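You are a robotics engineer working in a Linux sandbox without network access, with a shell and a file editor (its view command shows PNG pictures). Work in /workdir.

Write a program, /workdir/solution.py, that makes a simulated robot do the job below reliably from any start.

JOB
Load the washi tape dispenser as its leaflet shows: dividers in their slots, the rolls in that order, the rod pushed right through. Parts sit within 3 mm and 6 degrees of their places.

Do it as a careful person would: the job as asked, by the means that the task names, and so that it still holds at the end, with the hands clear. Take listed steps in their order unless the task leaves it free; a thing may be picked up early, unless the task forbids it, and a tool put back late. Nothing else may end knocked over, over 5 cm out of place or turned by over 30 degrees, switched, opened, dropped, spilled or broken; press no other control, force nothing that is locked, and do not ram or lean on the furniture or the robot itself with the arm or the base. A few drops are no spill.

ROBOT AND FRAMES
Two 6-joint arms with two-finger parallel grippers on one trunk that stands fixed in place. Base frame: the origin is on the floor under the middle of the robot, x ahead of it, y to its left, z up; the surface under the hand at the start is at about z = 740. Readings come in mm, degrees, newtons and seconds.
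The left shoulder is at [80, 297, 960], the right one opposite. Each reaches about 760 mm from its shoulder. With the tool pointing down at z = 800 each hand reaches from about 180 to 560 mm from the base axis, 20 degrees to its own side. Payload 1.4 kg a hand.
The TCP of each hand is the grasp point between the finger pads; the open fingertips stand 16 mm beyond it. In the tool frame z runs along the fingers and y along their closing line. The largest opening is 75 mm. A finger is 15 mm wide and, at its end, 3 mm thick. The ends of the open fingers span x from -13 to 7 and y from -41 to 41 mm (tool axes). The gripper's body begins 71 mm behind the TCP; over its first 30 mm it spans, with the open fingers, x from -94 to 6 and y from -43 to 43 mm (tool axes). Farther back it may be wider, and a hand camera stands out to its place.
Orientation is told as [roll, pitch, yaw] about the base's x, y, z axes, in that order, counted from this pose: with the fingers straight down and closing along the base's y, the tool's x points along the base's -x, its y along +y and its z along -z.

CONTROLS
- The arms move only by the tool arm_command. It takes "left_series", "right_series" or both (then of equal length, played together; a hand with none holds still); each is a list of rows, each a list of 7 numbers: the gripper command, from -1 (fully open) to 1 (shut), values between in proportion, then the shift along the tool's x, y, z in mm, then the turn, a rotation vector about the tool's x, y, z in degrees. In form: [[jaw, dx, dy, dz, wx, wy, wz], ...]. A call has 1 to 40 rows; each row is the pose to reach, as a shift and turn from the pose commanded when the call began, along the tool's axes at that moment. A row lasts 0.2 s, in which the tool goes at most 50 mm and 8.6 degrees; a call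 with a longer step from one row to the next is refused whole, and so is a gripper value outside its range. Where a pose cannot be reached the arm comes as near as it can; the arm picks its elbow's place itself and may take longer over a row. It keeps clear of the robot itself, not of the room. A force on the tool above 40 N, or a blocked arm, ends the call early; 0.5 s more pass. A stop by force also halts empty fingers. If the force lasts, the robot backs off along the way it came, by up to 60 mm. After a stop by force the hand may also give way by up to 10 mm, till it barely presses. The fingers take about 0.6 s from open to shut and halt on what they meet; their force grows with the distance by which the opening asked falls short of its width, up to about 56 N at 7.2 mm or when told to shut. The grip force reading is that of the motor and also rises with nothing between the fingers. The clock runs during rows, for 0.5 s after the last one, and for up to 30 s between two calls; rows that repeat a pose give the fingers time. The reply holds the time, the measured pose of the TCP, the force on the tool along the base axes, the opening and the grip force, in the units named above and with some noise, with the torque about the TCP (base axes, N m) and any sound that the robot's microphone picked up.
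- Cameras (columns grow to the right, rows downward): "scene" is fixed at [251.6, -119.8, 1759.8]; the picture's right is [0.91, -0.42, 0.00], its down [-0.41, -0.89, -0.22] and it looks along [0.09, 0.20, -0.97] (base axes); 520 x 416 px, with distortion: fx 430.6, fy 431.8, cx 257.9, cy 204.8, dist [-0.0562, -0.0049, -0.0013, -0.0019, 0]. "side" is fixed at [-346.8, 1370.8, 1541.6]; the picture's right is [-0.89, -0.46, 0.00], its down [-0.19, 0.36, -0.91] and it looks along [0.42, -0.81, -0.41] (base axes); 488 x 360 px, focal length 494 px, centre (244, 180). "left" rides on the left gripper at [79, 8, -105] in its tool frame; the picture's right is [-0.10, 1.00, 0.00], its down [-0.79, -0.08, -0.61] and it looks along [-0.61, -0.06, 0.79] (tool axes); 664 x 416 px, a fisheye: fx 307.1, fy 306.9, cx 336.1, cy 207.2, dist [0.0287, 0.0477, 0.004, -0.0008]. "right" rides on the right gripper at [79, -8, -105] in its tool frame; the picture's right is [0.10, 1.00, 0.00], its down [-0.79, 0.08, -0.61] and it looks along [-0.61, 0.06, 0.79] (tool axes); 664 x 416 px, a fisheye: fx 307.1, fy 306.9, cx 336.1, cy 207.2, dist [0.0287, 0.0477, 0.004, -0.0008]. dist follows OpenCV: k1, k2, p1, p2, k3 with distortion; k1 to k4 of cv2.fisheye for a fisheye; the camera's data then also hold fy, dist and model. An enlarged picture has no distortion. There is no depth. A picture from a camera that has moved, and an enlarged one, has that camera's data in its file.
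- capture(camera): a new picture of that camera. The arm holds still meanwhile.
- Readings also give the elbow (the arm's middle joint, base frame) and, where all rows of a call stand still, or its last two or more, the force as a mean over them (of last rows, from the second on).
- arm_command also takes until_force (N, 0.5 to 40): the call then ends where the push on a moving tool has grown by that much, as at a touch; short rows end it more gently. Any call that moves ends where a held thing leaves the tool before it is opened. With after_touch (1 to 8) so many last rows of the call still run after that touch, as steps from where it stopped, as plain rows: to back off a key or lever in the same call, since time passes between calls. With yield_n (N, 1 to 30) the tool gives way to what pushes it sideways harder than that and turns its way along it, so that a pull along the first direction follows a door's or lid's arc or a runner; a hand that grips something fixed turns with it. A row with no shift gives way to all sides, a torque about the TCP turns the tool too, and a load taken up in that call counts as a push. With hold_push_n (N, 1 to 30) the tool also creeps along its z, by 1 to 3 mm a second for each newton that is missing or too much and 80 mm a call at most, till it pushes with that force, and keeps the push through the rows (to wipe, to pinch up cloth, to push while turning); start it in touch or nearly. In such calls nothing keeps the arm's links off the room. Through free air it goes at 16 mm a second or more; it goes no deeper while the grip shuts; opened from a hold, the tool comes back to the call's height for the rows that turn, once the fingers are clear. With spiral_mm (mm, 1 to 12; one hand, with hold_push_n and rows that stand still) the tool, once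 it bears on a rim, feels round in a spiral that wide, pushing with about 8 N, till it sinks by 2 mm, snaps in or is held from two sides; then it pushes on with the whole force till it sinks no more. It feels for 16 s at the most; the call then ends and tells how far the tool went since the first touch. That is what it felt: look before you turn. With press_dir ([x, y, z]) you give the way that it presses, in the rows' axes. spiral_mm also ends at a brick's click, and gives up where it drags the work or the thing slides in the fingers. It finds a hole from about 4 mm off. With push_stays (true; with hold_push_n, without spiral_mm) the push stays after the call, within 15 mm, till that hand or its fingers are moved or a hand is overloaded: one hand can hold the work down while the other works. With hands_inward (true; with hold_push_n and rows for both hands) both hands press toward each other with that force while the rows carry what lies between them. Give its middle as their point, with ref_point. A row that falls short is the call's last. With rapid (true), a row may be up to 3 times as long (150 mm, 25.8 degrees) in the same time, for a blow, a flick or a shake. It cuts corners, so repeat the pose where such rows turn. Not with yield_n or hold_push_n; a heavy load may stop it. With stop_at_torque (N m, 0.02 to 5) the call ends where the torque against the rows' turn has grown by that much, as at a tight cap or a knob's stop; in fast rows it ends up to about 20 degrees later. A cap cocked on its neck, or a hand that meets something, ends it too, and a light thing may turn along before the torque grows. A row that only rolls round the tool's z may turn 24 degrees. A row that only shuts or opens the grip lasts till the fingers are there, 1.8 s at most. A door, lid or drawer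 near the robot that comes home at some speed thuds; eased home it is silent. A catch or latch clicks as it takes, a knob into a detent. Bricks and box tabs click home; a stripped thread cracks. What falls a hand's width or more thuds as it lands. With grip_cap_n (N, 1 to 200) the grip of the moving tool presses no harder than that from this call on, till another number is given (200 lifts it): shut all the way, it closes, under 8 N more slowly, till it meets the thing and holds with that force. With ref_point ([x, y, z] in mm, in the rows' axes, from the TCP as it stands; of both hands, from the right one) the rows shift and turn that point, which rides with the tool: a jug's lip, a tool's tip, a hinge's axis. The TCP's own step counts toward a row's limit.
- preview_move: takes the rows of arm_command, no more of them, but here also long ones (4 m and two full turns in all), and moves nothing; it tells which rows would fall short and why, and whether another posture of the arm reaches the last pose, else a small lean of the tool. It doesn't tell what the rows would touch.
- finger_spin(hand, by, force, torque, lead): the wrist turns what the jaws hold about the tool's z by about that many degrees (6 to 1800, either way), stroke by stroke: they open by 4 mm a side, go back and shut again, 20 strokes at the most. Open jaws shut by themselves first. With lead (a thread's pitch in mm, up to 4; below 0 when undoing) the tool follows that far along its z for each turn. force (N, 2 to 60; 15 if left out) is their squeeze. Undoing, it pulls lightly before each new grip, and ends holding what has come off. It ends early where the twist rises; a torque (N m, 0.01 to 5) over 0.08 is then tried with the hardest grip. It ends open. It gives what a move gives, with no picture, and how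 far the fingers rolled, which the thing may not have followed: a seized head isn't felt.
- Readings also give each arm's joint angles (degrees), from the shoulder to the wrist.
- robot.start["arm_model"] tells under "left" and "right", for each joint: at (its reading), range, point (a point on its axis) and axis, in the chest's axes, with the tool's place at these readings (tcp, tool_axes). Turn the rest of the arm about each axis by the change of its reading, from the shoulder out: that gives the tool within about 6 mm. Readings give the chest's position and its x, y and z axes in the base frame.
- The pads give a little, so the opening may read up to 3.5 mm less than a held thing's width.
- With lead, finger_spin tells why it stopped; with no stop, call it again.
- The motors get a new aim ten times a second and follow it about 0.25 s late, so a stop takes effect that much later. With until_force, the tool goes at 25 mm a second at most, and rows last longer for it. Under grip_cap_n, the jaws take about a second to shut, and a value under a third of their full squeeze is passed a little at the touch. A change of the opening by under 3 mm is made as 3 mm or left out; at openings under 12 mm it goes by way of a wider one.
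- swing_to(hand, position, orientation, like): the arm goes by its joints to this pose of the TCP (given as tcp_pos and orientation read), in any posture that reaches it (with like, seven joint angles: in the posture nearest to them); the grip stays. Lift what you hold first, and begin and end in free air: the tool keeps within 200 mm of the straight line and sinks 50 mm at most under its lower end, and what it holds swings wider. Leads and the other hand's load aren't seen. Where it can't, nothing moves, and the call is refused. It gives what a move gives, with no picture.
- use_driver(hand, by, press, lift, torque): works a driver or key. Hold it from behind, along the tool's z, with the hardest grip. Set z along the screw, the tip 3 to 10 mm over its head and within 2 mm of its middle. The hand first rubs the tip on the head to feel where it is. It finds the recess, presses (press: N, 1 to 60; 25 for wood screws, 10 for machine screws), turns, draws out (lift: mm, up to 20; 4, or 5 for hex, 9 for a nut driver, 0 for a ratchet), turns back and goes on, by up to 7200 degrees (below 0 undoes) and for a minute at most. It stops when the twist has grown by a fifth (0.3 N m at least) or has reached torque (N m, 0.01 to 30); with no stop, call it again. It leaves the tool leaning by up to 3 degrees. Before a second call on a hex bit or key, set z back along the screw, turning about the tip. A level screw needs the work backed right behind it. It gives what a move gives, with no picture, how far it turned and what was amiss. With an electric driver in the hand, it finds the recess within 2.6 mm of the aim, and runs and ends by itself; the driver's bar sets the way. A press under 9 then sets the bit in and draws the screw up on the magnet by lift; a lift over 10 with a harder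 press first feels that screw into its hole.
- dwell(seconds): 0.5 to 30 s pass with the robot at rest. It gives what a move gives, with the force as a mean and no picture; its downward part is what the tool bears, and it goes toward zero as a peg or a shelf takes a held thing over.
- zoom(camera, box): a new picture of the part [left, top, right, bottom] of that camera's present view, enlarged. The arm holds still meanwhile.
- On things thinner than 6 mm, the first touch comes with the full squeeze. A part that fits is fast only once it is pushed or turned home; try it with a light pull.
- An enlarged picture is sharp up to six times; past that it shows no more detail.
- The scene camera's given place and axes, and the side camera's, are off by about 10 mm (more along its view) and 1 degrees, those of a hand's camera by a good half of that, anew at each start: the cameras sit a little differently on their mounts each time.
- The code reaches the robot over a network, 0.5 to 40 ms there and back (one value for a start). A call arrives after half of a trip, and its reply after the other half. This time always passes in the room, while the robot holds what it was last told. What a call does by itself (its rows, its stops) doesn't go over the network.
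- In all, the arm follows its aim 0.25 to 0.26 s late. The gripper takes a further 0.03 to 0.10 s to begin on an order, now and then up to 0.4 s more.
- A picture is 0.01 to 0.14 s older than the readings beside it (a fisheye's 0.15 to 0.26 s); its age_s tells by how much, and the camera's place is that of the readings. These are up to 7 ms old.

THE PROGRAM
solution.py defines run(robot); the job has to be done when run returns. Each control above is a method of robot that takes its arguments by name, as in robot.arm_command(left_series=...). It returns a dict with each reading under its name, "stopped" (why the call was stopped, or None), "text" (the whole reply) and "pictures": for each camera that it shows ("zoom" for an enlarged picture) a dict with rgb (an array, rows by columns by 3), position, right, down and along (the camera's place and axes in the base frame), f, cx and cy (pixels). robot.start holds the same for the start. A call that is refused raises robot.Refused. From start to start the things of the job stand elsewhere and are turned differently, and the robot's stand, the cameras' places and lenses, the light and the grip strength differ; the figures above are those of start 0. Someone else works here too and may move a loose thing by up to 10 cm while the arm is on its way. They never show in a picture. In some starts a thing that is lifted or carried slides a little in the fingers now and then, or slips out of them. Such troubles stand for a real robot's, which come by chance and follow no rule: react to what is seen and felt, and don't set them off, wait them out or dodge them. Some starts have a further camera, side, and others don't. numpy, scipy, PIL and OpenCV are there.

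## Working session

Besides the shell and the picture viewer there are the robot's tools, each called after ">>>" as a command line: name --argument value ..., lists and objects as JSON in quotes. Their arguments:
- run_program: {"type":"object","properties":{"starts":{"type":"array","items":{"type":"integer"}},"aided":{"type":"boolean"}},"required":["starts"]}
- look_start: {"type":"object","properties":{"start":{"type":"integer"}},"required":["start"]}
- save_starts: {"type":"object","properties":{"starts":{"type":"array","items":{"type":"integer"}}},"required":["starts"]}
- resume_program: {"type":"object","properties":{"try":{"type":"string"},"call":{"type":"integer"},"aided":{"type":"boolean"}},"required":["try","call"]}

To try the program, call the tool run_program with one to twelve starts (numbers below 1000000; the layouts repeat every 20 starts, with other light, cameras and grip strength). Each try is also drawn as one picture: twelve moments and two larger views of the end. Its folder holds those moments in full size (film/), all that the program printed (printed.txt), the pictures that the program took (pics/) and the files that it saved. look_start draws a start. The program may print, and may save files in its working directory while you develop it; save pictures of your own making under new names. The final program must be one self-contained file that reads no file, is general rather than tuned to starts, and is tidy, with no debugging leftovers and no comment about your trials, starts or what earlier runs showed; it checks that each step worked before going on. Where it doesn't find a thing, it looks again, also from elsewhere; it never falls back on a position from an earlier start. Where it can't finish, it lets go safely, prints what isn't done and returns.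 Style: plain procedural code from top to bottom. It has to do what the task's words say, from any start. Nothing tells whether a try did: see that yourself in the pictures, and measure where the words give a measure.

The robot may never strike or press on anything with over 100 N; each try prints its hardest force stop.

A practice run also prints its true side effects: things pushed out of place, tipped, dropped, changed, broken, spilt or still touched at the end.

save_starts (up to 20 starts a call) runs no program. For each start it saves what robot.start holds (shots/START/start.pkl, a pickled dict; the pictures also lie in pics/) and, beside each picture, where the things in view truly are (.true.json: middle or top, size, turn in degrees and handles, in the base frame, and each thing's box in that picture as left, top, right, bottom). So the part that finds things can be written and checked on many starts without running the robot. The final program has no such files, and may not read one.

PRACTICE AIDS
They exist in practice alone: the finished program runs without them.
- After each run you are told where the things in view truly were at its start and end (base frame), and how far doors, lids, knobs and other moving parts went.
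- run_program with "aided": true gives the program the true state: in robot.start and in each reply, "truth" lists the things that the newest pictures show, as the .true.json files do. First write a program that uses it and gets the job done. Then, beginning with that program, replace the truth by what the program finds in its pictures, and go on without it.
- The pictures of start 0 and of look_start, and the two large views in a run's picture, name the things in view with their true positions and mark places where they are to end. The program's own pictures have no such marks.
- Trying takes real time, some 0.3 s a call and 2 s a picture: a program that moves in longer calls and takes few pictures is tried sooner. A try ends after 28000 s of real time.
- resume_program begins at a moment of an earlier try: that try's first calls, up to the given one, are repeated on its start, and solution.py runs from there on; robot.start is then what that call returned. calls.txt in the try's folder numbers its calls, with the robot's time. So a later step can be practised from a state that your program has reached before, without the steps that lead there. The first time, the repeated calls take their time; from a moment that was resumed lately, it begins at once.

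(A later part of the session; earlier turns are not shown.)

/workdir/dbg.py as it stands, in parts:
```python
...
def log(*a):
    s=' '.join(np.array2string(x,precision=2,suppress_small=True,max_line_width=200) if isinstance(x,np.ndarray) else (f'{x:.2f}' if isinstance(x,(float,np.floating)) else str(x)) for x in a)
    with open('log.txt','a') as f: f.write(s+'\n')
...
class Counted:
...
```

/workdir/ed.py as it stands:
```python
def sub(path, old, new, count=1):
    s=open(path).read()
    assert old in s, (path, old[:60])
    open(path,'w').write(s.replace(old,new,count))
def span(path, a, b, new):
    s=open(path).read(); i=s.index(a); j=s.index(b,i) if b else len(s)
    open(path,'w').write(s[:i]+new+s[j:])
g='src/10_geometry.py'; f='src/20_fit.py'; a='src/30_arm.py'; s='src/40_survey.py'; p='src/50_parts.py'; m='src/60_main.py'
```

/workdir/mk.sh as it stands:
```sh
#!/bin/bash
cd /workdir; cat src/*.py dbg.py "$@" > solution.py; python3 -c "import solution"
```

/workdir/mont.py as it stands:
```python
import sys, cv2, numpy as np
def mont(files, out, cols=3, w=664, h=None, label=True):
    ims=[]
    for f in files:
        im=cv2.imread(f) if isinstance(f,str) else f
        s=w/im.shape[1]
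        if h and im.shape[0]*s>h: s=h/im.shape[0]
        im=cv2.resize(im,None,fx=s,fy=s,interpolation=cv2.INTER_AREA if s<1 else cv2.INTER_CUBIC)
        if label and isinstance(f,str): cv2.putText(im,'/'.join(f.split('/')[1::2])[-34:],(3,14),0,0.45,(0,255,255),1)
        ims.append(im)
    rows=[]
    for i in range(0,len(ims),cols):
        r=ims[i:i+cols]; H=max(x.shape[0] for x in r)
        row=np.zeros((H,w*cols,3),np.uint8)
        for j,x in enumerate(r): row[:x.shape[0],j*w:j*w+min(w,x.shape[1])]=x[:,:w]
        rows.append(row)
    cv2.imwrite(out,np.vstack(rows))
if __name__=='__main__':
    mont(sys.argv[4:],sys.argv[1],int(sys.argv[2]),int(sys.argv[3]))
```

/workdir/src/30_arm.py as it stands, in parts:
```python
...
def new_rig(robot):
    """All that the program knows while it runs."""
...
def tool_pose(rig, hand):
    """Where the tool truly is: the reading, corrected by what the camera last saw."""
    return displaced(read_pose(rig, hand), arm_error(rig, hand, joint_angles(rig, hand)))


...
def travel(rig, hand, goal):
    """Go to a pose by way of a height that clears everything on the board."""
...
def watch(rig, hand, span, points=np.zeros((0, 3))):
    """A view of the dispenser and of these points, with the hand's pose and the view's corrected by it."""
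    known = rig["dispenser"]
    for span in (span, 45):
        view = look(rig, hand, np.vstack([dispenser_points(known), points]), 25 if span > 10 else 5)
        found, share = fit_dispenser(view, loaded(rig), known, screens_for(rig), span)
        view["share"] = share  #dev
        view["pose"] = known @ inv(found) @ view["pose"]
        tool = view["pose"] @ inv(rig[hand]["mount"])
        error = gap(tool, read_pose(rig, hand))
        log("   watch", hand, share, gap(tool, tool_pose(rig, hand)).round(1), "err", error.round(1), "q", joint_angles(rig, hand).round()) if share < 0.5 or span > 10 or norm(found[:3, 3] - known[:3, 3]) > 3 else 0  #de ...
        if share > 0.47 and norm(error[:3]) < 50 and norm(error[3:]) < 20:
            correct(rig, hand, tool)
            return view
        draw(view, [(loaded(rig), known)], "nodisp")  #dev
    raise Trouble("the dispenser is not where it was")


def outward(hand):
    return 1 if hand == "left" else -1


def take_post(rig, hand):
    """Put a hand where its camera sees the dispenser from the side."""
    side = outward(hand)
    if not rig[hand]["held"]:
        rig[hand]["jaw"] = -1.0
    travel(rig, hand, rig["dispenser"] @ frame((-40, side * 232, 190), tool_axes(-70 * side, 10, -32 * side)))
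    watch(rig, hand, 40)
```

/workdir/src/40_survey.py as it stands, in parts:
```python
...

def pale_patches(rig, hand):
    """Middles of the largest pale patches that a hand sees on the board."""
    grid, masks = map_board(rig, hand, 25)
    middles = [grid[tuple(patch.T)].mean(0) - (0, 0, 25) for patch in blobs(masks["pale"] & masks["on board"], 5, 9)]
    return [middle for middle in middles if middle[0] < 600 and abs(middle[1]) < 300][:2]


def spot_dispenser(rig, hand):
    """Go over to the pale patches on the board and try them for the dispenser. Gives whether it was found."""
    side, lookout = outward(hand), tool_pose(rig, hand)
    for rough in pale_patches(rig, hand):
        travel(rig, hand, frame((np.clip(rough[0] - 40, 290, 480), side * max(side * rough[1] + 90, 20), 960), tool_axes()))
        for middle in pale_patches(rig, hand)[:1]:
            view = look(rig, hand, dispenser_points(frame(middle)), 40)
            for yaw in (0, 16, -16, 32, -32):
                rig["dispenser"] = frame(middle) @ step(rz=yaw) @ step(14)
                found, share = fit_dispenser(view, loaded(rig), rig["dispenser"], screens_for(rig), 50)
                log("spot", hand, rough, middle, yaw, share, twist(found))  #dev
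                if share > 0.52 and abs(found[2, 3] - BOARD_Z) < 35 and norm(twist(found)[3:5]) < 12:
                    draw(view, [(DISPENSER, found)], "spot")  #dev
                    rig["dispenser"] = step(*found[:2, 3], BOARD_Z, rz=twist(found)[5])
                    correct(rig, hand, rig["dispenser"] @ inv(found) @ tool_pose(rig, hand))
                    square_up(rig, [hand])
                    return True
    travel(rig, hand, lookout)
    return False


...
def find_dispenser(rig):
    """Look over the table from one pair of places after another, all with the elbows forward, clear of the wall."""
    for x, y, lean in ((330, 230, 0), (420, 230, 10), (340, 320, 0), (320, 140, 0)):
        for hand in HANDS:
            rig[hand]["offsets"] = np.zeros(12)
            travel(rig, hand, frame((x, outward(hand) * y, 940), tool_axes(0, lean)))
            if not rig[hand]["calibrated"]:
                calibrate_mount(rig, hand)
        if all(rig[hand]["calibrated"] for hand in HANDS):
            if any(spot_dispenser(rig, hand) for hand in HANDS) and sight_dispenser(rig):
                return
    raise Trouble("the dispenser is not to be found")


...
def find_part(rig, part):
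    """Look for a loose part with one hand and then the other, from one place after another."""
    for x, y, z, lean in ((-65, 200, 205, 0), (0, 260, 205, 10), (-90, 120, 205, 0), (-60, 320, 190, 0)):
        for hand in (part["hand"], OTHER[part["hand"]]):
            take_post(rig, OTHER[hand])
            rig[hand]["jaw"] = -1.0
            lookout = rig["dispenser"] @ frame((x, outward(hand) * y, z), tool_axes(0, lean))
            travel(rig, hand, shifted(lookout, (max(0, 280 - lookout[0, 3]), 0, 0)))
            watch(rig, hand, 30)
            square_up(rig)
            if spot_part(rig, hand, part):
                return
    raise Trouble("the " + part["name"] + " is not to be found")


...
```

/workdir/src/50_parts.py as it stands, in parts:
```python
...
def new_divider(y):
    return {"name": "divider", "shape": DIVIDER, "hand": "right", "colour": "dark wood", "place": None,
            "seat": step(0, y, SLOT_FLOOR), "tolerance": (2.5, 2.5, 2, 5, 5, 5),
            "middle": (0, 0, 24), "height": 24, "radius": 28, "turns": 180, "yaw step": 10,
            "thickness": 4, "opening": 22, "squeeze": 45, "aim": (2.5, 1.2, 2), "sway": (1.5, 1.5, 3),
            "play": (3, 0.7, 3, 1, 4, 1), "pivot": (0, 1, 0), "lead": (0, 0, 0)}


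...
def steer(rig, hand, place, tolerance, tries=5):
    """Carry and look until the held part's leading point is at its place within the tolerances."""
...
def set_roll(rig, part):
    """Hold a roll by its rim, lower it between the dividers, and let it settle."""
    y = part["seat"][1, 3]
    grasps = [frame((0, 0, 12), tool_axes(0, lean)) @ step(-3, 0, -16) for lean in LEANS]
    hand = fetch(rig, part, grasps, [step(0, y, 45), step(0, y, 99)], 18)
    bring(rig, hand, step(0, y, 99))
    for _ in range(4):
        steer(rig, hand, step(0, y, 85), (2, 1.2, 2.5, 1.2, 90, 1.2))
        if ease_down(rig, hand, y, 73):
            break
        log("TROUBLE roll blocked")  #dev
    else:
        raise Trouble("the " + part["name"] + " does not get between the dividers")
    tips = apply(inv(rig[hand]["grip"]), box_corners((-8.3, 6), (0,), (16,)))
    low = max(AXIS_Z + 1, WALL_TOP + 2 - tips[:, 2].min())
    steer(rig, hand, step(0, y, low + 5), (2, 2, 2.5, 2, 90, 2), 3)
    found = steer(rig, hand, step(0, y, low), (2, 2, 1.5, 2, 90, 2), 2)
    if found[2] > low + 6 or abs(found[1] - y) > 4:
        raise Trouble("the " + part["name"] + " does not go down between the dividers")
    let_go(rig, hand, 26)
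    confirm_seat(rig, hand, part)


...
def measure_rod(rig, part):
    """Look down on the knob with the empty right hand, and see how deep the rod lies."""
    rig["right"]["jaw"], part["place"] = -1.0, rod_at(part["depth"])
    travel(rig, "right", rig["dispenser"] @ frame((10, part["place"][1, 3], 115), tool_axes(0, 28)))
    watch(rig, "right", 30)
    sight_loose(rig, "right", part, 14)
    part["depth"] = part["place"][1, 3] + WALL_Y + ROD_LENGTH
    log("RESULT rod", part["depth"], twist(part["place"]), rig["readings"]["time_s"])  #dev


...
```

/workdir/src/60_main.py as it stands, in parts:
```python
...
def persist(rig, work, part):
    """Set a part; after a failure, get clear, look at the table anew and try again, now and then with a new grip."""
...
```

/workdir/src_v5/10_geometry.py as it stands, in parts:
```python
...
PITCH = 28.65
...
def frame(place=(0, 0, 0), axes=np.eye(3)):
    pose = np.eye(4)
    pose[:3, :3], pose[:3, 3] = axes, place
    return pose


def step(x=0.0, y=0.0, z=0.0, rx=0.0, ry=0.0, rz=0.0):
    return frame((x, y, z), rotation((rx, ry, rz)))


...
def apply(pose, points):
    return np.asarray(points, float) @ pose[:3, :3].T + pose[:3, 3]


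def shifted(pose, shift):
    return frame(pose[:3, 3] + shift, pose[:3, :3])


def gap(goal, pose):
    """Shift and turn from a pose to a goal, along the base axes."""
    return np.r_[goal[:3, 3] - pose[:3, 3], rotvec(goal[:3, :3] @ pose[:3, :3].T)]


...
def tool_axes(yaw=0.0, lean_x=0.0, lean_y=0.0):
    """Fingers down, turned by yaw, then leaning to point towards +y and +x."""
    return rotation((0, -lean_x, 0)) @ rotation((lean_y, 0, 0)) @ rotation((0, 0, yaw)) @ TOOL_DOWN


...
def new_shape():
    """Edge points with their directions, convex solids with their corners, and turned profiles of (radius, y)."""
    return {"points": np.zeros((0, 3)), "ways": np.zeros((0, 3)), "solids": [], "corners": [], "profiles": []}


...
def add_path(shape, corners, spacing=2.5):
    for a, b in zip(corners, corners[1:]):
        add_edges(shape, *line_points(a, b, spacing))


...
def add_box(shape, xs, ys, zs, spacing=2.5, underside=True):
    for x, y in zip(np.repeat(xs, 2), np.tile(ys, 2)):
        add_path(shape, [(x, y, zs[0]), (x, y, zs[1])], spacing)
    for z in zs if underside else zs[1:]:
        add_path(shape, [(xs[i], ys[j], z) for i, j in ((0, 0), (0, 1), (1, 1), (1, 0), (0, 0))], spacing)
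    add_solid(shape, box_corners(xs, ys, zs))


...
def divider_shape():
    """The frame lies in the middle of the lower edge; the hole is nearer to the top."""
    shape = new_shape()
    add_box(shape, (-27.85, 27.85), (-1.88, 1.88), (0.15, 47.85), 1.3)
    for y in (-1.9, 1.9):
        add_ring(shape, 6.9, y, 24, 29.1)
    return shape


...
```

```bash
cd /workdir && python3 - <<'E'
from ed import *
sub(a,'''        if share > 0.47 and norm(error[:3]) < 50 and norm(error[3:]) < 20:''','''        needed = np.interp(norm(gap(tool, tool_pose(rig, hand))[:3]), (5, 20), (0.47, 0.55))
        if share > needed and norm(error[:3]) < 50 and norm(error[3:]) < 20:''')
sub(p,'frame((10, part["place"][1, 3], 115), tool_axes(0, 28))','frame((-20, part["place"][1, 3], 135), tool_axes(0, 16))')
sub(s,'''def pale_patches(''','''def take_lookout(rig, hand, x, y, z):
    """Put an open hand high over the board; far out it leans, since the wrist bends no more."""
    rig[hand]["jaw"] = -1.0
    travel(rig, hand, frame((np.clip(x, 280, 500), y, z), tool_axes(0, max(0, x - 340) / 9)))


def pale_patches(''')
sub(s,'''        travel(rig, hand, frame((np.clip(rough[0] - 40, 290, 480), side * max(side * rough[1] + 90, 20), 960), tool_axes()))''','''        take_lookout(rig, hand, rough[0] - 40, side * max(side * rough[1] + 90, 20), 955)''')
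sub(s,'for x, y, lean in ((330, 230, 0), (420, 230, 10), (340, 320, 0), (320, 140, 0)):','for x, y in ((330, 230), (420, 230), (340, 320), (320, 140)):')
sub(s,'travel(rig, hand, frame((x, outward(hand) * y, 940), tool_axes(0, lean)))','take_lookout(rig, hand, x, outward(hand) * y, 940)')
sub(s,'for x, y, z, lean in ((-65, 200, 205, 0), (0, 260, 205, 10), (-90, 120, 205, 0), (-60, 320, 190, 0)):','for x, y, z in ((-65, 200, 205), (0, 260, 205), (-90, 120, 205), (-60, 320, 190)):')
sub(s,'''            rig[hand]["jaw"] = -1.0
            lookout = rig["dispenser"] @ frame((x, outward(hand) * y, z), tool_axes(0, lean))
            travel(rig, hand, shifted(lookout, (max(0, 280 - lookout[0, 3]), 0, 0)))
''','''            take_lookout(rig, hand, *apply(rig["dispenser"], (x, outward(hand) * y, z)))
''')
sub(p,'found = steer(rig, hand, step(0, y, low), (2, 2, 1.5, 2, 90, 2), 2)','found = steer(rig, hand, step(0, y, low), (2, 1.2, 1.5, 2, 90, 2), 3)')
E
./mk.sh; python3 - <<'E'
import re,glob,numpy as np
for d in sorted(glob.glob('/workdir/runs/0[12][0-9]_*')):
    try: L=open(d+'/log.txt').read().split('\n')
    except: continue
    if not any('checkpoint div' in l for l in L): continue
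    out=[]; prev=''
    for line in L:
        m=re.match(r'held (\w+ roll|\w+) .*?\] \[(.*?)\] dT .*dG \[(.*?)\] F \[(.*?)\] (\S+)',line)
        if m:
            g=np.array(m[3].split(),float); F=np.array(m[4].split(),float); z=float(m[2].split()[2])
            if (np.linalg.norm(g[:3])>3.5 or np.linalg.norm(g[3:])>5) and z>55: out.append((m[1],g.tolist(),z,m[5]))
        m=re.match(r'loose (\w+ roll|\w+) (\S+) \[(.*?)\]',line)
        if m and np.linalg.norm(np.array(m[3].split(),float)[:2])>11: out.append(line[:70])
    if out: print(d[-11:],out[:4])
E
```

```text
/010_start1 ['loose divider 0.77 [-8.41  7.27 -2.87  1.44  0.62  0.26]']
015_start21 [('divider', [3.5, 0.7, -0.1, 0.2, -2.0, 1.5], 76.05, '36.40')]
015_start23 [('divider', [3.7, 0.1, 0.3, -0.1, -0.9, -0.1], 74.57, '133.10')]
017_start21 [('divider', [3.6, -0.3, -0.9, -0.1, -1.3, 0.2], 73.35, '37.10'), ('divider', [-12.2, -1.2, -1.8, -0.6, -3.2, 1.2], 67.84, '119.80'), 'loose divider 0.43 [ 28.66  -4.88 -25.85  -0.3    0.09   0.14] 78', 'loose rod 0.87 [-7.61  8.18 -2.13  0.73 -0.    0.16] 204']
017_start33 ['loose green roll 0.61 [  1.35 -13.15  -4.32  -2.89   0.     0.44] 168', 'loose green roll 0.55 [  8.14 -15.72  12.7   -1.91   0.    -3.82] 178']
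018_start21 [('divider', [3.5, -0.1, -0.8, -0.1, -1.0, 0.3], 75.99, '136.50')]
018_start33 ['loose rod 0.84 [ 2.   11.83  1.34  1.03 -0.   -1.56] 182']
019_start44 ['loose green roll 0.49 [ -3.83 -13.74  12.15  -4.51  -0.    -1.63] 122', 'loose green roll 0.53 [ -3.28 -13.35  14.04  -4.79  -0.    -1.29] 125']
019_start46 [('divider', [5.4, -0.1, -0.0, -0.4, -0.6, 0.2], 60.31, '49.20'), ('divider', [9.1, -0.1, -2.0, 0.1, -2.2, 0.2], 70.92, '97.20'), ('divider', [11.5, 1.3, -3.3, 0.0, -4.0, 3.1], 71.57, '145.40'), ('pink roll', [-0.4, 0.3, -3.8, 0.5, -0.0, 0.3], 85.04, '231.80')]
019_start47 [('divider', [2.0, -0.1, -5.2, -0.2, -2.9, 0.1], 75.77, '204.00'), ('pink roll', [0.5, 0.1, -4.2, 0.3, 0.0, 0.5], 97.94, '249.20'), 'loose rod 0.79 [ 7.16 11.47  6.4   1.82 -0.   -2.2 ] 169']
025_start51 [('divider', [3.6, -0.1, -1.0, 0.0, -1.5, 0.2], 70.01, '42.60'), ('divider', [3.5, -0.2, -3.7, -0.2, -2.8, -0.0], 71.82, '146.60'), ('yellow roll', [1.5, 0.0, -5.3, 0.2, 0.0, 0.0], 90.63, '230.60')]
025_start52 [('divider', [3.9, 0.6, -0.6, 0.2, -2.4, 1.0], 75.14, '48.90'), ('divider', [1.8, 0.0, -5.4, -0.4, -0.9, 0.4], 60.43, '105.50'), ('divider', [3.5, -0.1, -2.4, -0.2, -1.9, 0.1], 75.83, '150.70')]
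025_start53 [('divider', [3.7, 0.0, 2.0, -0.3, -1.2, -0.3], 78.26, '97.80')]
025_start54 [('divider', [8.8, -0.1, 1.4, 0.1, -1.5, 0.2], 76.2, '42.80'), ('divider', [12.8, -0.0, -3.3, -0.0, -2.6, 0.0], 73.01, '88.00'), ('divider', [15.3, 4.7, -2.5, -0.0, -4.2, 1.8], 73.8, '136.00'), 'loose green roll 0.47 [ 11.01 -13.79  -7.19  -3.8   -0.    -1.63] 145']
025_start56 [('pink roll', [-9.7, 4.7, 14.8, -1.1, -0.0, -1.2], 76.52, '197.20'), ('pink roll', [6.0, 1.1, 16.0, 1.4, 0.0, 0.2], 76.66, '199.90'), ('pink roll', [2.6, -1.7, -8.0, -3.5, -0.0, -1.6], 88.99, '240.00')]
027_start58 [('divider', [4.1, -0.0, -0.1, -0.0, -0.7, -0.3], 75.06, '98.10'), ('divider', [3.1, -0.0, -2.4, 0.0, -1.3, -0.5], 71.49, '150.10')]
027_start59 [('divider', [4.7, -0.0, -1.2, -0.3, -2.8, -0.0], 75.73, '47.50'), ('divider', [2.6, 0.0, -4.7, -0.3, -3.6, -0.2], 70.56, '153.60')]
027_start62 ['loose rod 0.36 [-31.86  -0.58  20.17   0.09   0.     0.69] 225']
027_start76 [('divider', [14.0, -0.0, -1.5, 0.1, -1.8, -0.1], 71.41, '46.80'), ('divider', [10.5, 1.1, -3.5, 0.2, -3.1, 2.0], 71.59, '153.90')]
```

```bash
cd /workdir && d=runs/027_start76; ./lg 76 | sed -n 13,28p | cut -c1-170; ls $d | grep -E "^o0(0[5-9]|1[0-4])"; python3 mont.py /tmp/m.png 4 480 $(ls $d/o00[6-9]* $d/o01[0-3]*)
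```

```text
 watch left 0.68 [-0.2 -0.1 -0.1 0. -0. 0.1] err [1.2 -8. 3.4 -4.6 0.8 2.9] q [-20. -0. 115. 67. 61. -96.]
 watch right 0.71 [1.7 2.2 -2.5 -0.5 -0.8 0.1] err [5.2 3.6 -0. 1.2 -3.7 4.1] q [36. 21. 87. 75. 90. 40.]
squared [370.2 112.8 748. 0. 0. 1.5] [-0.4 0.2 -0.2 0.2 -1.3 1. 0.5 0.1 0.1 -0.3 0.1 0.2] [0.4 -0.3 -0.3 -0.9 0.4 -1.3 -0. -0.2 -0.1 0.1 -0.2 0.3]
spot divider right 36.08 0.52 [21.83 -299.86 -1.14 -0.1 0. 0.04]
spot divider right 30.92 0.32 [21.04 -260.26 -0.34 -0.23 0. -1.79]
spot divider right 20.16 0.13 [-122.24 -300.08 0.01 -0.06 0.06 -92.16]
rooms [7. 13. 17. 21. 24. -27. -48.]
 watch left 0.68 [0.5 -1.6 -0. 0. 0. -0.4] err [3.5 -10.5 3.4 -4.6 0.9 3.] q [-21. -0. 115. 67. 61. -97.]
loose divider 0.76 [-4.64 -2.13 3.41 -0.61 0.91 -0.78] 8
loose divider 0.79 [0.41 1.48 -1.13 0.02 -0.49 0.23] 9
loose divider 0.79 [-4.12 0.73 -0.67 -0.04 0.81 0.11] 10
loose divider 0.82 [-3.48 -0.36 0.62 0.13 0.59 0.06] 11
loose divider 0.80 [-1.19 -0.14 0.87 0.09 -0.4 0.03] 12
closed 3.4 54.4 39.90
 watch right 0.71 [-5.7 -2.8 -5.9 -0.2 0.4 0.4] err [0. 5.2 2.7 0. -2.5 3.8] q [61. 51. 62. 48. 122. 57.]
held divider 0.65 [0.72 0.82 0.65] [5.66 27.49 71.41 0.37 -1.38 0.84] dT [-0.2 0.1 -0.3 -0.1 -0. 0.1] dG [14. -0. -1.5 0.1 -1.8 -0.1] F [-2.6 -6.3 -1.] 46.80 13
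o005_spot.jpg
o006_spot.jpg
o007_spot.jpg
o008_loose.jpg
o009_loose.jpg
o010_loose.jpg
o011_loose.jpg
o012_loose.jpg
o013_held.jpg
o014_held.jpg
```

View /tmp/m.png

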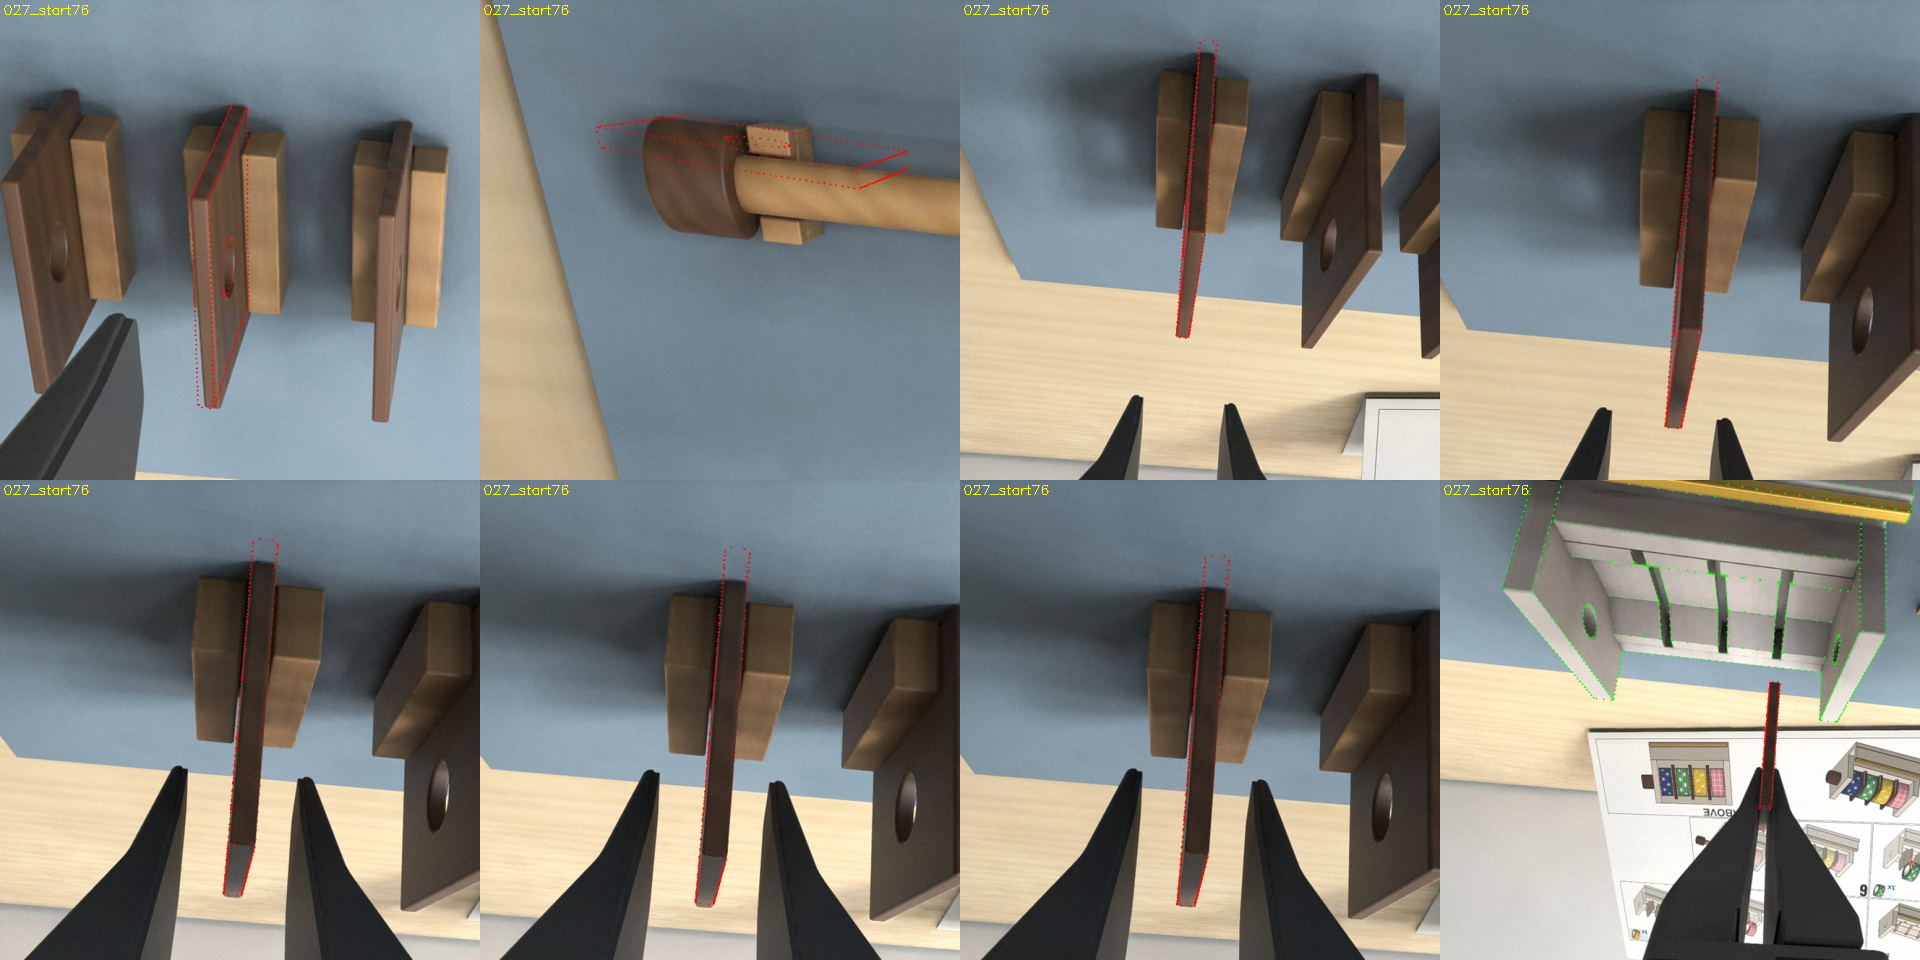

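```bash
cd /workdir && python3 - <<'E'
from ed import *
sub(g,'''    """The frame lies in the middle of the lower edge; the hole is nearer to the top."""
    shape = new_shape()
    add_box(shape, (-27.85, 27.85), (-1.88, 1.88), (0.15, 47.85), 1.3)
''','''    """The frame lies in the middle of the lower edge. The short edges weigh much, as they tell the distance edge-on."""
    shape = new_shape()
    add_box(shape, (-27.85, 27.85), (-1.88, 1.88), (0.15, 47.85), 1.3)
    for x, z in itertools.product((-27.85, 27.85), (0.15, 47.85)):
        add_path(shape, [(x, -1.88, z), (x, 1.88, z)], 0.3)
''')
E
cat > x_div.py <<'E'

def run(robot):
    robot = Counted(robot)
    rig = new_rig(robot)
    find_dispenser(rig)
    for y in (PITCH, 0, -PITCH):
        persist(rig, set_divider, new_divider(y))
E
./mk.sh x_div.py
```

```text
(no output)
```

>>> run_program --starts '[76,54,46]'

```text
start 76: the program ran to its end; ended at 169 s after 184 calls; force stops 0; side effects: none; picture: runs/028_start76/film.png
truly, at the start (base frame, mm): wooden divider middle [384.0, -104.0, 772.0], turned -90.0 degrees; wooden divider middle [384.0, -144.0, 772.0], turned -90.0 degrees; wooden divider middle [384.0, -184.0, 772.0], turned -90.0 degrees; pink washi roll middle [354.0, 292.0, 771.0], turned 0.0 degrees; yellow washi roll middle [354.0, 396.0, 771.0], turned 0.0 degrees; green washi roll middle [354.0, 240.0, 771.0], turned 0.0 degrees; blue washi roll middle [354.0, 344.0, 771.0], turned 0.0 degrees; knobbed rod middle [249.0, -141.0, 766.0], turned 1.0 degrees; tape dispenser middle [350.0, 116.0, 776.0], turned -90.0 degrees; tape project board middle [334.0, 96.0, 753.0], turned -90.0 degrees; dispenser leaflet middle [644.0, 177.0, 873.0], turned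 -76.0 degrees; painting cloth middle [561.0, 607.0, 760.0], its own corners [[543.0, 604.0, 741.0], [502.0, 526.0, 747.0], [606.0, 577.0, 741.0], [655.0, 713.0, 758.0]], 29% lying open
truly, at the end (base frame, mm): wooden divider middle [365.0, 116.0, 780.0], turned -90.0 degrees; wooden divider middle [365.0, 87.0, 780.0], turned -91.0 degrees; wooden divider middle [365.0, 145.0, 780.0], turned -90.0 degrees; pink washi roll middle [354.0, 292.0, 771.0], turned 0.0 degrees; yellow washi roll middle [354.0, 396.0, 771.0], turned 0.0 degrees; green washi roll middle [354.0, 240.0, 771.0], turned 0.0 degrees; blue washi roll middle [354.0, 344.0, 771.0], turned 0.0 degrees; knobbed rod middle [249.0, -141.0, 766.0], turned 1.0 degrees; tape dispenser middle [350.0, 116.0, 776.0], turned -90.0 degrees; tape project board middle [334.0, 96.0, 753.0], turned -90.0 degrees; dispenser leaflet middle [644.0, 177.0, 873.0], turned -76.0 degrees; painting cloth middle [561.0, 607.0, 760.0], its own corners [[543.0, 604.0, 741.0], [502.0, 526.0, 747.0], [606.0, 577.0, 741.0], [655.0, 713.0, 758.0]], 29% lying open

start 54: the program crashed; ended at 1010 s after 443 calls; force stops 0; side effects: none; picture: runs/028_start54/film.png
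truly, at the start (base frame, mm): wooden divider middle [484.0, -154.0, 772.0], turned -90.0 degrees; wooden divider middle [484.0, -194.0, 772.0], turned -90.0 degrees; wooden divider middle [484.0, -234.0, 772.0], turned -90.0 degrees; pink washi roll middle [454.0, 242.0, 771.0], turned 0.0 degrees; yellow washi roll middle [454.0, 346.0, 771.0], turned 0.0 degrees; green washi roll middle [454.0, 190.0, 771.0], turned 0.0 degrees; blue washi roll middle [454.0, 294.0, 771.0], turned 0.0 degrees; knobbed rod middle [349.0, -191.0, 766.0], turned 1.0 degrees
truly, at the end (base frame, mm): wooden divider middle [372.0, -211.0, 763.0], turned 0.0 degrees; wooden divider middle [485.0, -222.0, 770.0], turned -90.0 degrees; wooden divider middle [484.0, -236.0, 772.0], turned -90.0 degrees; pink washi roll middle [454.0, 242.0, 771.0], turned 0.0 degrees; yellow washi roll middle [454.0, 346.0, 771.0], turned 0.0 degrees; green washi roll middle [454.0, 190.0, 771.0], turned 0.0 degrees; blue washi roll middle [454.0, 294.0, 771.0], turned 0.0 degrees; knobbed rod middle [349.0, -191.0, 766.0], turned 3.0 degrees; tape dispenser middle [483.0, -118.0, 787.0], turned -24.0 degrees; tape project board middle [434.0, 46.0, 753.0], turned -90.0 degrees; dispenser leaflet middle [731.0, 152.0, 873.0], turned -94.0 degrees
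Setting the divider failed: the dispenser is not where it was.
Setting the divider failed: the dispenser is not to be found.
Setting the divider failed: the dispenser is not to be found.
Setting the divider failed: the dispenser is not to be found.
Setting the divider failed: the dispenser is not to be found.
Setting the divider failed: the dispenser is not to be found.
Traceback (most recent call last):
  File "solution.py", line 1489, in run
    persist(rig, set_divider, new_divider(y))
    ~~~~~~~^^^^^^^^^^^^^^^^^^^^^^^^^^^^^^^^^^
  File "solution.py", line 1406, in persist
    raise Trouble("the " + part["name"] + " could not be set")
<run_path>.Trouble: the divider could not be set

start 46: the program ran to its end; ended at 204 s after 209 calls; force stops 0; side effects: none; picture: runs/028_start46/film.png
truly, at the start (base frame, mm): wooden divider middle [434.0, -204.0, 772.0], turned -90.0 degrees; wooden divider middle [434.0, -244.0, 772.0], turned -90.0 degrees; wooden divider middle [434.0, -284.0, 772.0], turned -90.0 degrees; pink washi roll middle [404.0, 192.0, 771.0], turned 0.0 degrees; yellow washi roll middle [404.0, 296.0, 771.0], turned 0.0 degrees; green washi roll middle [404.0, 140.0, 771.0], turned 0.0 degrees; blue washi roll middle [404.0, 244.0, 771.0], turned 0.0 degrees; knobbed rod middle [299.0, -241.0, 766.0], turned 1.0 degrees; tape dispenser middle [400.0, 16.0, 776.0], turned -90.0 degrees; tape project board middle [384.0, -4.0, 753.0], turned -90.0 degrees; dispenser leaflet middle [654.0, 28.0, 873.0], turned -94.0 degrees
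truly, at the end (base frame, mm): wooden divider middle [415.0, -13.0, 780.0], turned -90.0 degrees; wooden divider middle [414.0, 16.0, 780.0], turned -90.0 degrees; wooden divider middle [415.0, 44.0, 780.0], turned -90.0 degrees; pink washi roll middle [404.0, 192.0, 771.0], turned 0.0 degrees; yellow washi roll middle [404.0, 296.0, 771.0], turned 0.0 degrees; green washi roll middle [404.0, 140.0, 771.0], turned 0.0 degrees; blue washi roll middle [404.0, 244.0, 771.0], turned 0.0 degrees; knobbed rod middle [299.0, -241.0, 766.0], turned 1.0 degrees; tape dispenser middle [400.0, 16.0, 776.0], turned -90.0 degrees; tape project board middle [384.0, -4.0, 753.0], turned -90.0 degrees; dispenser leaflet middle [654.0, 28.0, 873.0], turned -94.0 degrees; painting cloth middle [611.0, 507.0, 760.0], its own corners [[593.0, 504.0, 741.0], [552.0, 426.0, 747.0], [656.0, 477.0, 741.0], [706.0, 613.0, 758.0]], 29% lying open
```

```bash
cd /workdir && for s in 76 54 46; do ./lg $s | awk '/^loose/{l=l" | "$3" "$4" "$6} /^closed/{c=1} /^held/&&c{print l; print $0; l=""; c=0} /RESULT|TROUBLE|NOTE s/{print}' | cut -c1-190; done
```

```text
 | 0.78 [0.81 -0.95 | 0.74 [0.19 -0.09 | 0.78 [-0.57 -0.15
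held divider 0.65 [0.71 0.81 0.64] [-4.56 26.28 73.51 0.34 0.03 0.49] dT [0.2 -0.3 -0.4 -0.2 -0.1 0.] dG [0.1 -0. 0.4 -0.1 -0.1 0.1] F [-2.6 -3.7 -0.5] 38.90 11
RESULT divider 0.83 [0.2 -0.39 -0.19 -0.6 0.06 -0.11] 66.10
 | 0.74 [3.83 0.51 | 0.78 [-1. 0.04 | 0.70 [-0.71 -1.06 | 0.79 [-5.16 2.64 | 0.77 [-5.44 1.88 | 0.74 [4.66 -0.98 | 0.80 [0.08 -0.24
held divider 0.63 [0.33 0.69 0.71] [-1.02 -3.16 72.81 0.89 -0.96 1.2] dT [-1.5 -0.9 1.4 -0.3 -2. -0.1] dG [2.3 0. -1.2 0.6 0.4 0.4] F [1.5 1.2 0.4] 95.00 42
RESULT divider 0.77 [0.2 0.53 -0.26 0.45 -0.1 -0.22] 117.80
 | 0.75 [2.01 0.24 | 0.77 [-4.39 2.12 | 0.76 [0.06 -0.3 | 0.78 [-1.66 0.99
held divider 0.66 [0.66 0.7 0.71] [-1.12 -30.31 74.1 0.61 -1.1 0.32] dT [0.1 -0.2 0.2 -0.1 -0.1 0.] dG [4.1 -0. -2.3 -0. -1.7 -0.1] F [-2.3 -3.8 0.2] 143.70 68
RESULT divider 0.76 [0.37 -0.54 -0.27 -0.54 -0.13 -0.47] 168.70
 | 0.87 [-3.64 3.78 | 0.78 [-6.35 0.68 | 0.73 [-3.58 -1.06 | 0.70 [-1.19 0.01
held divider 0.65 [0.7 0.68 0.42] [11.39 28.82 82.67 0.84 -0.67 0.66] dT [-0.5 0.3 -0.2 -0.2 -0.1 0.1] dG [16.9 0. 7.4 0. -0.9 0.1] F [-3.8 -6.5 -0.1] 40.60 12
TROUBLE the dispenser is not where it was 83.40 79
NOTE short right 86.00 lbow: [250.1, -96.1, 1012.9] right hand out of reach, approached as far as the arm can: row 3 (row 3: the arm can't take that pose from this posture; short by 8.0 mm a
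NOTE short right 90.00 lbow: [251.0, -97.0, 1015.1] right hand out of reach, approached as far as the arm can: row 1 (row 1: the arm can't take that pose from this posture; short by 10.0 mm 
TROUBLE the dispenser is not to be found 260.60 151
TROUBLE the dispenser is not to be found 446.10 223
TROUBLE the dispenser is not to be found 635.70 297
TROUBLE the dispenser is not to be found 820.30 370
TROUBLE the dispenser is not to be found 1003.20 441
 | 0.67 [-1. 0.01 | 0.63 [-0.37 0.58 | 0.59 [0.13 -0.22
held divider 0.69 [0.74 0.73 0.64] [-10.74 31.67 74.5 0.57 0.47 0.32] dT [0.2 -0. -0. 0. -0.1 0.] dG [-1.4 -0.1 0.9 0.2 0.4 -0.2] F [-2.6 -2.8 -0.2] 47.50 12
RESULT divider 0.77 [-0.03 -0.78 0.19 -0.51 0.33 -0.21] 70.70
 | 0.66 [-1.2 4.99 | 0.75 [0.69 -4.71 | 0.79 [0.01 0.41
held divider 0.68 [0.7 0.69 0.71] [-8.38 1.56 76.42 0.41 0.31 0.33] dT [-0.4 -0. -0.1 -0.1 0.1 0.] dG [-0.4 -0.1 0.7 -0.3 -0. -0.3] F [-3.8 -3.7 -1.1] 95.10 37
RESULT divider 0.77 [-0.16 -0.91 0.02 -1.29 0.23 0.2] 156.20
 | 0.76 [0.97 3.02 | 0.74 [0.61 -2.14 | 0.73 [0.2 -0.04
held divider 0.69 [0.64 0.7 0.77] [-8.37 -27.3 76.04 0.34 -0.3 0.52] dT [0.1 -0.2 0.3 -0. 0. -0.] dG [-0.7 -0.1 1.2 0.1 -0.3 0.2] F [0.4 1.4 0.7] 180.20 70
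RESULT divider 0.78 [0.15 -1.11 -0.11 -0.38 0.16 0.06] 203.40
```

```bash
cd /workdir && d=runs/028_start54; ./lg 54 | sed -n 17,75p | cut -c1-190; sed -n 50,84p $d/calls.txt | tr '\n' ';'; ls $d | grep -E "^o0[0-3]" | tr '\n' ' '
```

```text
loose divider 0.87 [-3.64 -1.49 3.78 -0.2 0.96 -0.52] 8
loose divider 0.78 [-6.35 0.69 0.68 0.32 0.4 0.32] 9
loose divider 0.73 [-3.58 0.57 -1.06 0.52 -0.04 0.33] 10
loose divider 0.70 [-1.19 -0.54 0.01 -0.03 -0.29 0.04] 11
closed 3.4 57. 34.60
 watch right 0.71 [-6.2 -1.3 -3.8 -0.1 0.2 0.5] err [-0.6 5. 4.3 3.3 -1.6 0.] q [50. 52. 62. 36. 122. 39.]
held divider 0.65 [0.7 0.68 0.42] [11.39 28.82 82.67 0.84 -0.67 0.66] dT [-0.5 0.3 -0.2 -0.2 -0.1 0.1] dG [16.9 0. 7.4 0. -0.9 0.1] F [-3.8 -6.5 -0.1] 40.60 12
held divider 0.58 [0.69 0.71 0.31] [-1.35 26.72 58.59 -1.13 3.96 -0.06] dT [0.1 -0.6 0.7 0.1 0. -0.1] dG [0.9 0. -0.1 -0.4 -0.7 0.1] F [2.5 2.9 0.4] 44.20 14
held divider 0.61 [0.68 0.68 0.4] [-8.88 29.95 35.24 0.12 -7.77 0.37] dT [0.2 1.5 -2.4 -0.2 -0.1 -0.1] dG [-3.8 -0. -2. 0.4 -12.6 -0.] F [-2. -1.6 7.1] 46.90 16
held divider 0.57 [0.17 0.62 0.39] [-2.33 13.94 25.28 -1.3 17.61 0.43] dT [-4.6 -8.1 1.8 0.2 -0.9 1.9] dG [5.7 0.9 5.9 -0.9 11.8 1.8] F [-0.7 -0.7 -1.1] 49.30 18
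 watch left 0.47 [-0.1 0.3 -0.4 -0.2 -0. -0.] err [2.9 0.2 2.4 -1.6 -0.9 0.5] q [-8. 18. 95. 63. 58. -79.]
held divider 0.47 [0.19 0.76 0.15] [22.62 62.08 60.61 7.4 0.21 0.05] dT [6.1 7.2 0.8 -1.5 -0.3 -0.2] dG [-1.5 -0.2 -0.2 0. 3.1 -0.1] F [-5.2 -3.8 13.2] 51.50 20
held divider 0.61 [0.65 0.54 0.51] [1.71 44.04 28.61 0.98 0.56 0.48] dT [-4. 3.4 -4.9 0.6 0.6 -1.1] dG [-0.1 4. -12.7 0.3 -3.3 -0.] F [-2.3 0.5 12.4] 54.60 22
held divider 0.59 [0.65 0.53 0.44] [-7.72 42.54 26.65 3.05 -8.02 0.43] dT [0.7 1.1 0.1 -0.4 0.2 0.] dG [-9.2 0. -4.5 0.3 -12.2 0.] F [1.2 4.9 10.8] 56.80 24
 feel 1 0 [20. 0. 30.56] [1.2 4.9 10.8]
 feel 1 3 [20. 0. 30.56] [1.2 4.9 10.8]
 feel 1 3 [19.68 -0.6 30.92] [-0.1 1.4 9.2]
 feel 1 3 [19.1 -1.41 30.86] [-0.4 -0.5 7.8]
 feel 1 3 [18.23 -1.97 31.44] [1.3 1.7 9.]
 feel 1 3 [17.43 -3.21 31.81] [2.6 4.9 8.1]
 feel 1 3 [16.22 -4.51 31.37] [-1.7 -1.1 7.2]
 feel 1 3 [15.82 -5.44 31.96] [-0.4 -1.5 6.6]
 feel 1 3 [15.56 -5.47 32.09] [-1. -1. 6.1]
 feel 1 3 [10.03 -7.82 28.06] [5.9 8.1 4.6]
 feel 1 -3 [10.26 -7.79 27.24] [-3.4 -2.7 4.]
 feel 1 5 [10.26 -7.79 27.24] [-3.4 -2.7 4.]
 feel 1 5 [11.46 -7. 27.75] [3.3 6.1 8.3]
 feel 1 5 [11.77 -6.75 27.84] [-3.1 0. 4.7]
 feel 1 5 [12.34 -6.83 28.13] [0.2 5.7 8.7]
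 feel 1 5 [13.4 -6.72 28.01] [-4.1 -1.7 4.7]
 feel 1 5 [14.66 -6.62 27.91] [-3.7 0.8 6.6]
 feel 1 5 [16.55 -6.61 28.28] [-6.5 -3.5 3.5]
 feel 1 5 [19.41 -6.38 26.22] [-2. 0.6 1.7]
 feel 1 5 [19.24 -6.08 24.8] [-3.5 -1.3 1.9]
 feel 1 -5 [18.9 -5.95 23.2] [-4. -3. 1.4]
held divider 0.55 [0.65 0.58 0.52] [-6.64 29.19 19.2 -3.71 -8.1 1.6] dT [4. -2.7 1.5 0.5 0.7 -0.8] dG [5.2 -3.2 2.3 1. -1.1 -0.8] F [-4. -3. 1.4] 78.30 26
 watch left 0.23 [-5. 2.6 0.1 0.5 -1.3 -1.6] err [-3.1 2.4 3.6 -0.9 -2.1 -0.9] q [-8. 18. 95. 63. 58. -79.]
 watch left 0.37 [-0.1 32.6 14.4 0. 6.9 1.6] err [1.8 32.4 17.8 -1.2 6. 2.4] q [-8. 18. 95. 63. 58. -79.]
TROUBLE the dispenser is not where it was 83.40 79
NOTE short right 86.00 lbow: [250.1, -96.1, 1012.9] right hand out of reach, approached as far as the arm can: row 3 (row 3: the arm can't take that pose from this posture; short by 8.0 mm a
NOTE short right 90.00 lbow: [251.0, -97.0, 1015.1] right hand out of reach, approached as far as the arm can: row 1 (row 1: the arm can't take that pose from this posture; short by 10.0 mm 
 watch right 0.12 [-20.9 -62.5 38.2 -1.7 -8.4 3.2] err [-17.1 -60.7 41.1 0.3 -11. 3.5] q [13. 20. 91. 58. 65. -56.]
 watch right 0.12 [-15.4 -31.3 41.5 -5.6 -7.5 3.9] err [-11.7 -29.6 44.4 -3.6 -10.1 4.3] q [13. 20. 91. 58. 65. -56.]
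spot left [451.54 -91.36 748.] [472.01 -104.3 748.] 0 0.15 [504.99 -136.08 689.99 5.19 -10.57 -9.44]
spot left [451.54 -91.36 748.] [472.01 -104.3 748.] 16 0.15 [480.73 -148.75 756.87 -5.47 -4.96 7.25]
spot left [451.54 -91.36 748.] [472.01 -104.3 748.] -16 0.32 [529.76 -161.38 631.75 -4. -1.3 -24.16]
spot left [451.54 -91.36 748.] [472.01 -104.3 748.] 32 0.16 [495.41 -102.01 750.52 -4.01 2.54 43.56]
spot left [451.54 -91.36 748.] [472.01 -104.3 748.] -32 0.26 [508.28 -148.14 684.08 -1.56 9.44 -24.58]
spot left [457.5 245.41 748.] [451.59 -45.01 748.] 0 0.23 [485.63 -89.52 736.84 5.56 -13.43 -7.07]
spot left [457.5 245.41 748.] [451.59 -45.01 748.] 16 0.16 [476.96 -120.86 728.11 -3.88 -6.55 10.85]
spot left [457.5 245.41 748.] [451.59 -45.01 748.] -16 0.25 [484.29 -94.23 734.06 2.68 -9.28 -15.81]
spot left [457.5 245.41 748.] [451.59 -45.01 748.] 32 0.15 [501.76 -84.04 746.16 -2.08 4.17 37.1]
spot left [457.5 245.41 748.] [451.59 -45.01 748.] -32 0.23 [476.18 -89.64 728.9 -8.25 -0.65 -24.11]
spot right [421.17 191.2 748.] [470.38 -130.26 748.] 0 0.17 [547.03 -156.16 689.13 4.17 -2.77 -8.68]
spot right [421.17 191.2 748.] [470.38 -130.26 748.] 16 0.14 [478.25 -170.87 759.26 -7.04 -4.5 7.61]
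spot right [421.17 191.2 748.] [470.38 -130.26 748.] -16 0.25 [513.63 -152.59 671.16 3.49 -4.64 -22.68]
spot right [421.17 191.2 748.] [470.38 -130.26 748.] 32 0.14 [492.92 -128.5 729.19 -3.54 10.16 36.4]
spot right [421.17 191.2 748.] [470.38 -130.26 748.] -32 0.27 [517.2 -153.7 665.22 2.95 -6.38 -22.69]
spot right [430.28 -91.31 748.] [466. -128.42 748.] 0 0.15 [469.16 -111.06 686.62 9.14 11.47 -7.77]
50 51.8 s zoom;51 54.6 s arm_command;52 54.6 s zoom;53 54.8 s zoom;54 56.8 s arm_command;55 56.8 s zoom;56 57.0 s zoom;57 59.0 s arm_command;58 60.2 s arm_command;59 61.3 s arm_command;60 62.4 s arm_command;61 63.5 s arm_command;62 64.7 s arm_command;63 65.8 s arm_command;64 67.0 s arm_command;65 68.2 s arm_command;66 69.3 s arm_command;67 70.5 s arm_command;68 71.6 s arm_command;69 72.7 s arm_command;70 73.8 s arm_command;71 75.0 s arm_command;72 76.1 s arm_command;73 77.2 s arm_command;74 78.3 s arm_command;75 78.3 s zoom;76 78.5 s zoom;77 83.4 s arm_command;78 83.4 s zoom;79 83.6 s zoom;80 86.0 s arm_command;81 89.3 s arm_command;82 90.0 s arm_command;83 92.9 s arm_command;84 93.0 s zoom;o001_map.jpg o002_map.jpg o003_spot.jpg o004_map.jpg o005_spot.jpg o006_spot.jpg o007_spot.jpg o008_loose.jpg o009_loose.jpg o010_loose.jpg o011_loose.jpg o012_held.jpg o013_held.jpg o014_held.jpg o015_held.jpg o016_held.jpg o017_held.jpg o018_held.jpg o019_held.jpg o020_held.jpg o021_held.jpg o022_held.jpg o023_held.jpg o024_held.jpg o025_held.jpg o026_held.jpg o027_held.jpg o028_nodisp.jpg o029_nodisp.jpg o030_nodisp.jpg o031_nodisp.jpg o032_map.jpg o033_map.jpg o034_map.jpg o035_map.jpg o036_map.jpg o037_map.jpg o038_map.jpg o039_map.jpg 
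```

```bash
cd /workdir && d=runs/028_start54; python3 mont.py /tmp/m.png 5 400 $d/o008* $d/o011* $d/o012* $d/o013* $d/o015* $d/o016* $d/o017* $d/o018* $d/o019* $d/o020* $d/o021* $d/o023* $d/o027* $d/o029* $d/o031*
```

```text
(no output)
```

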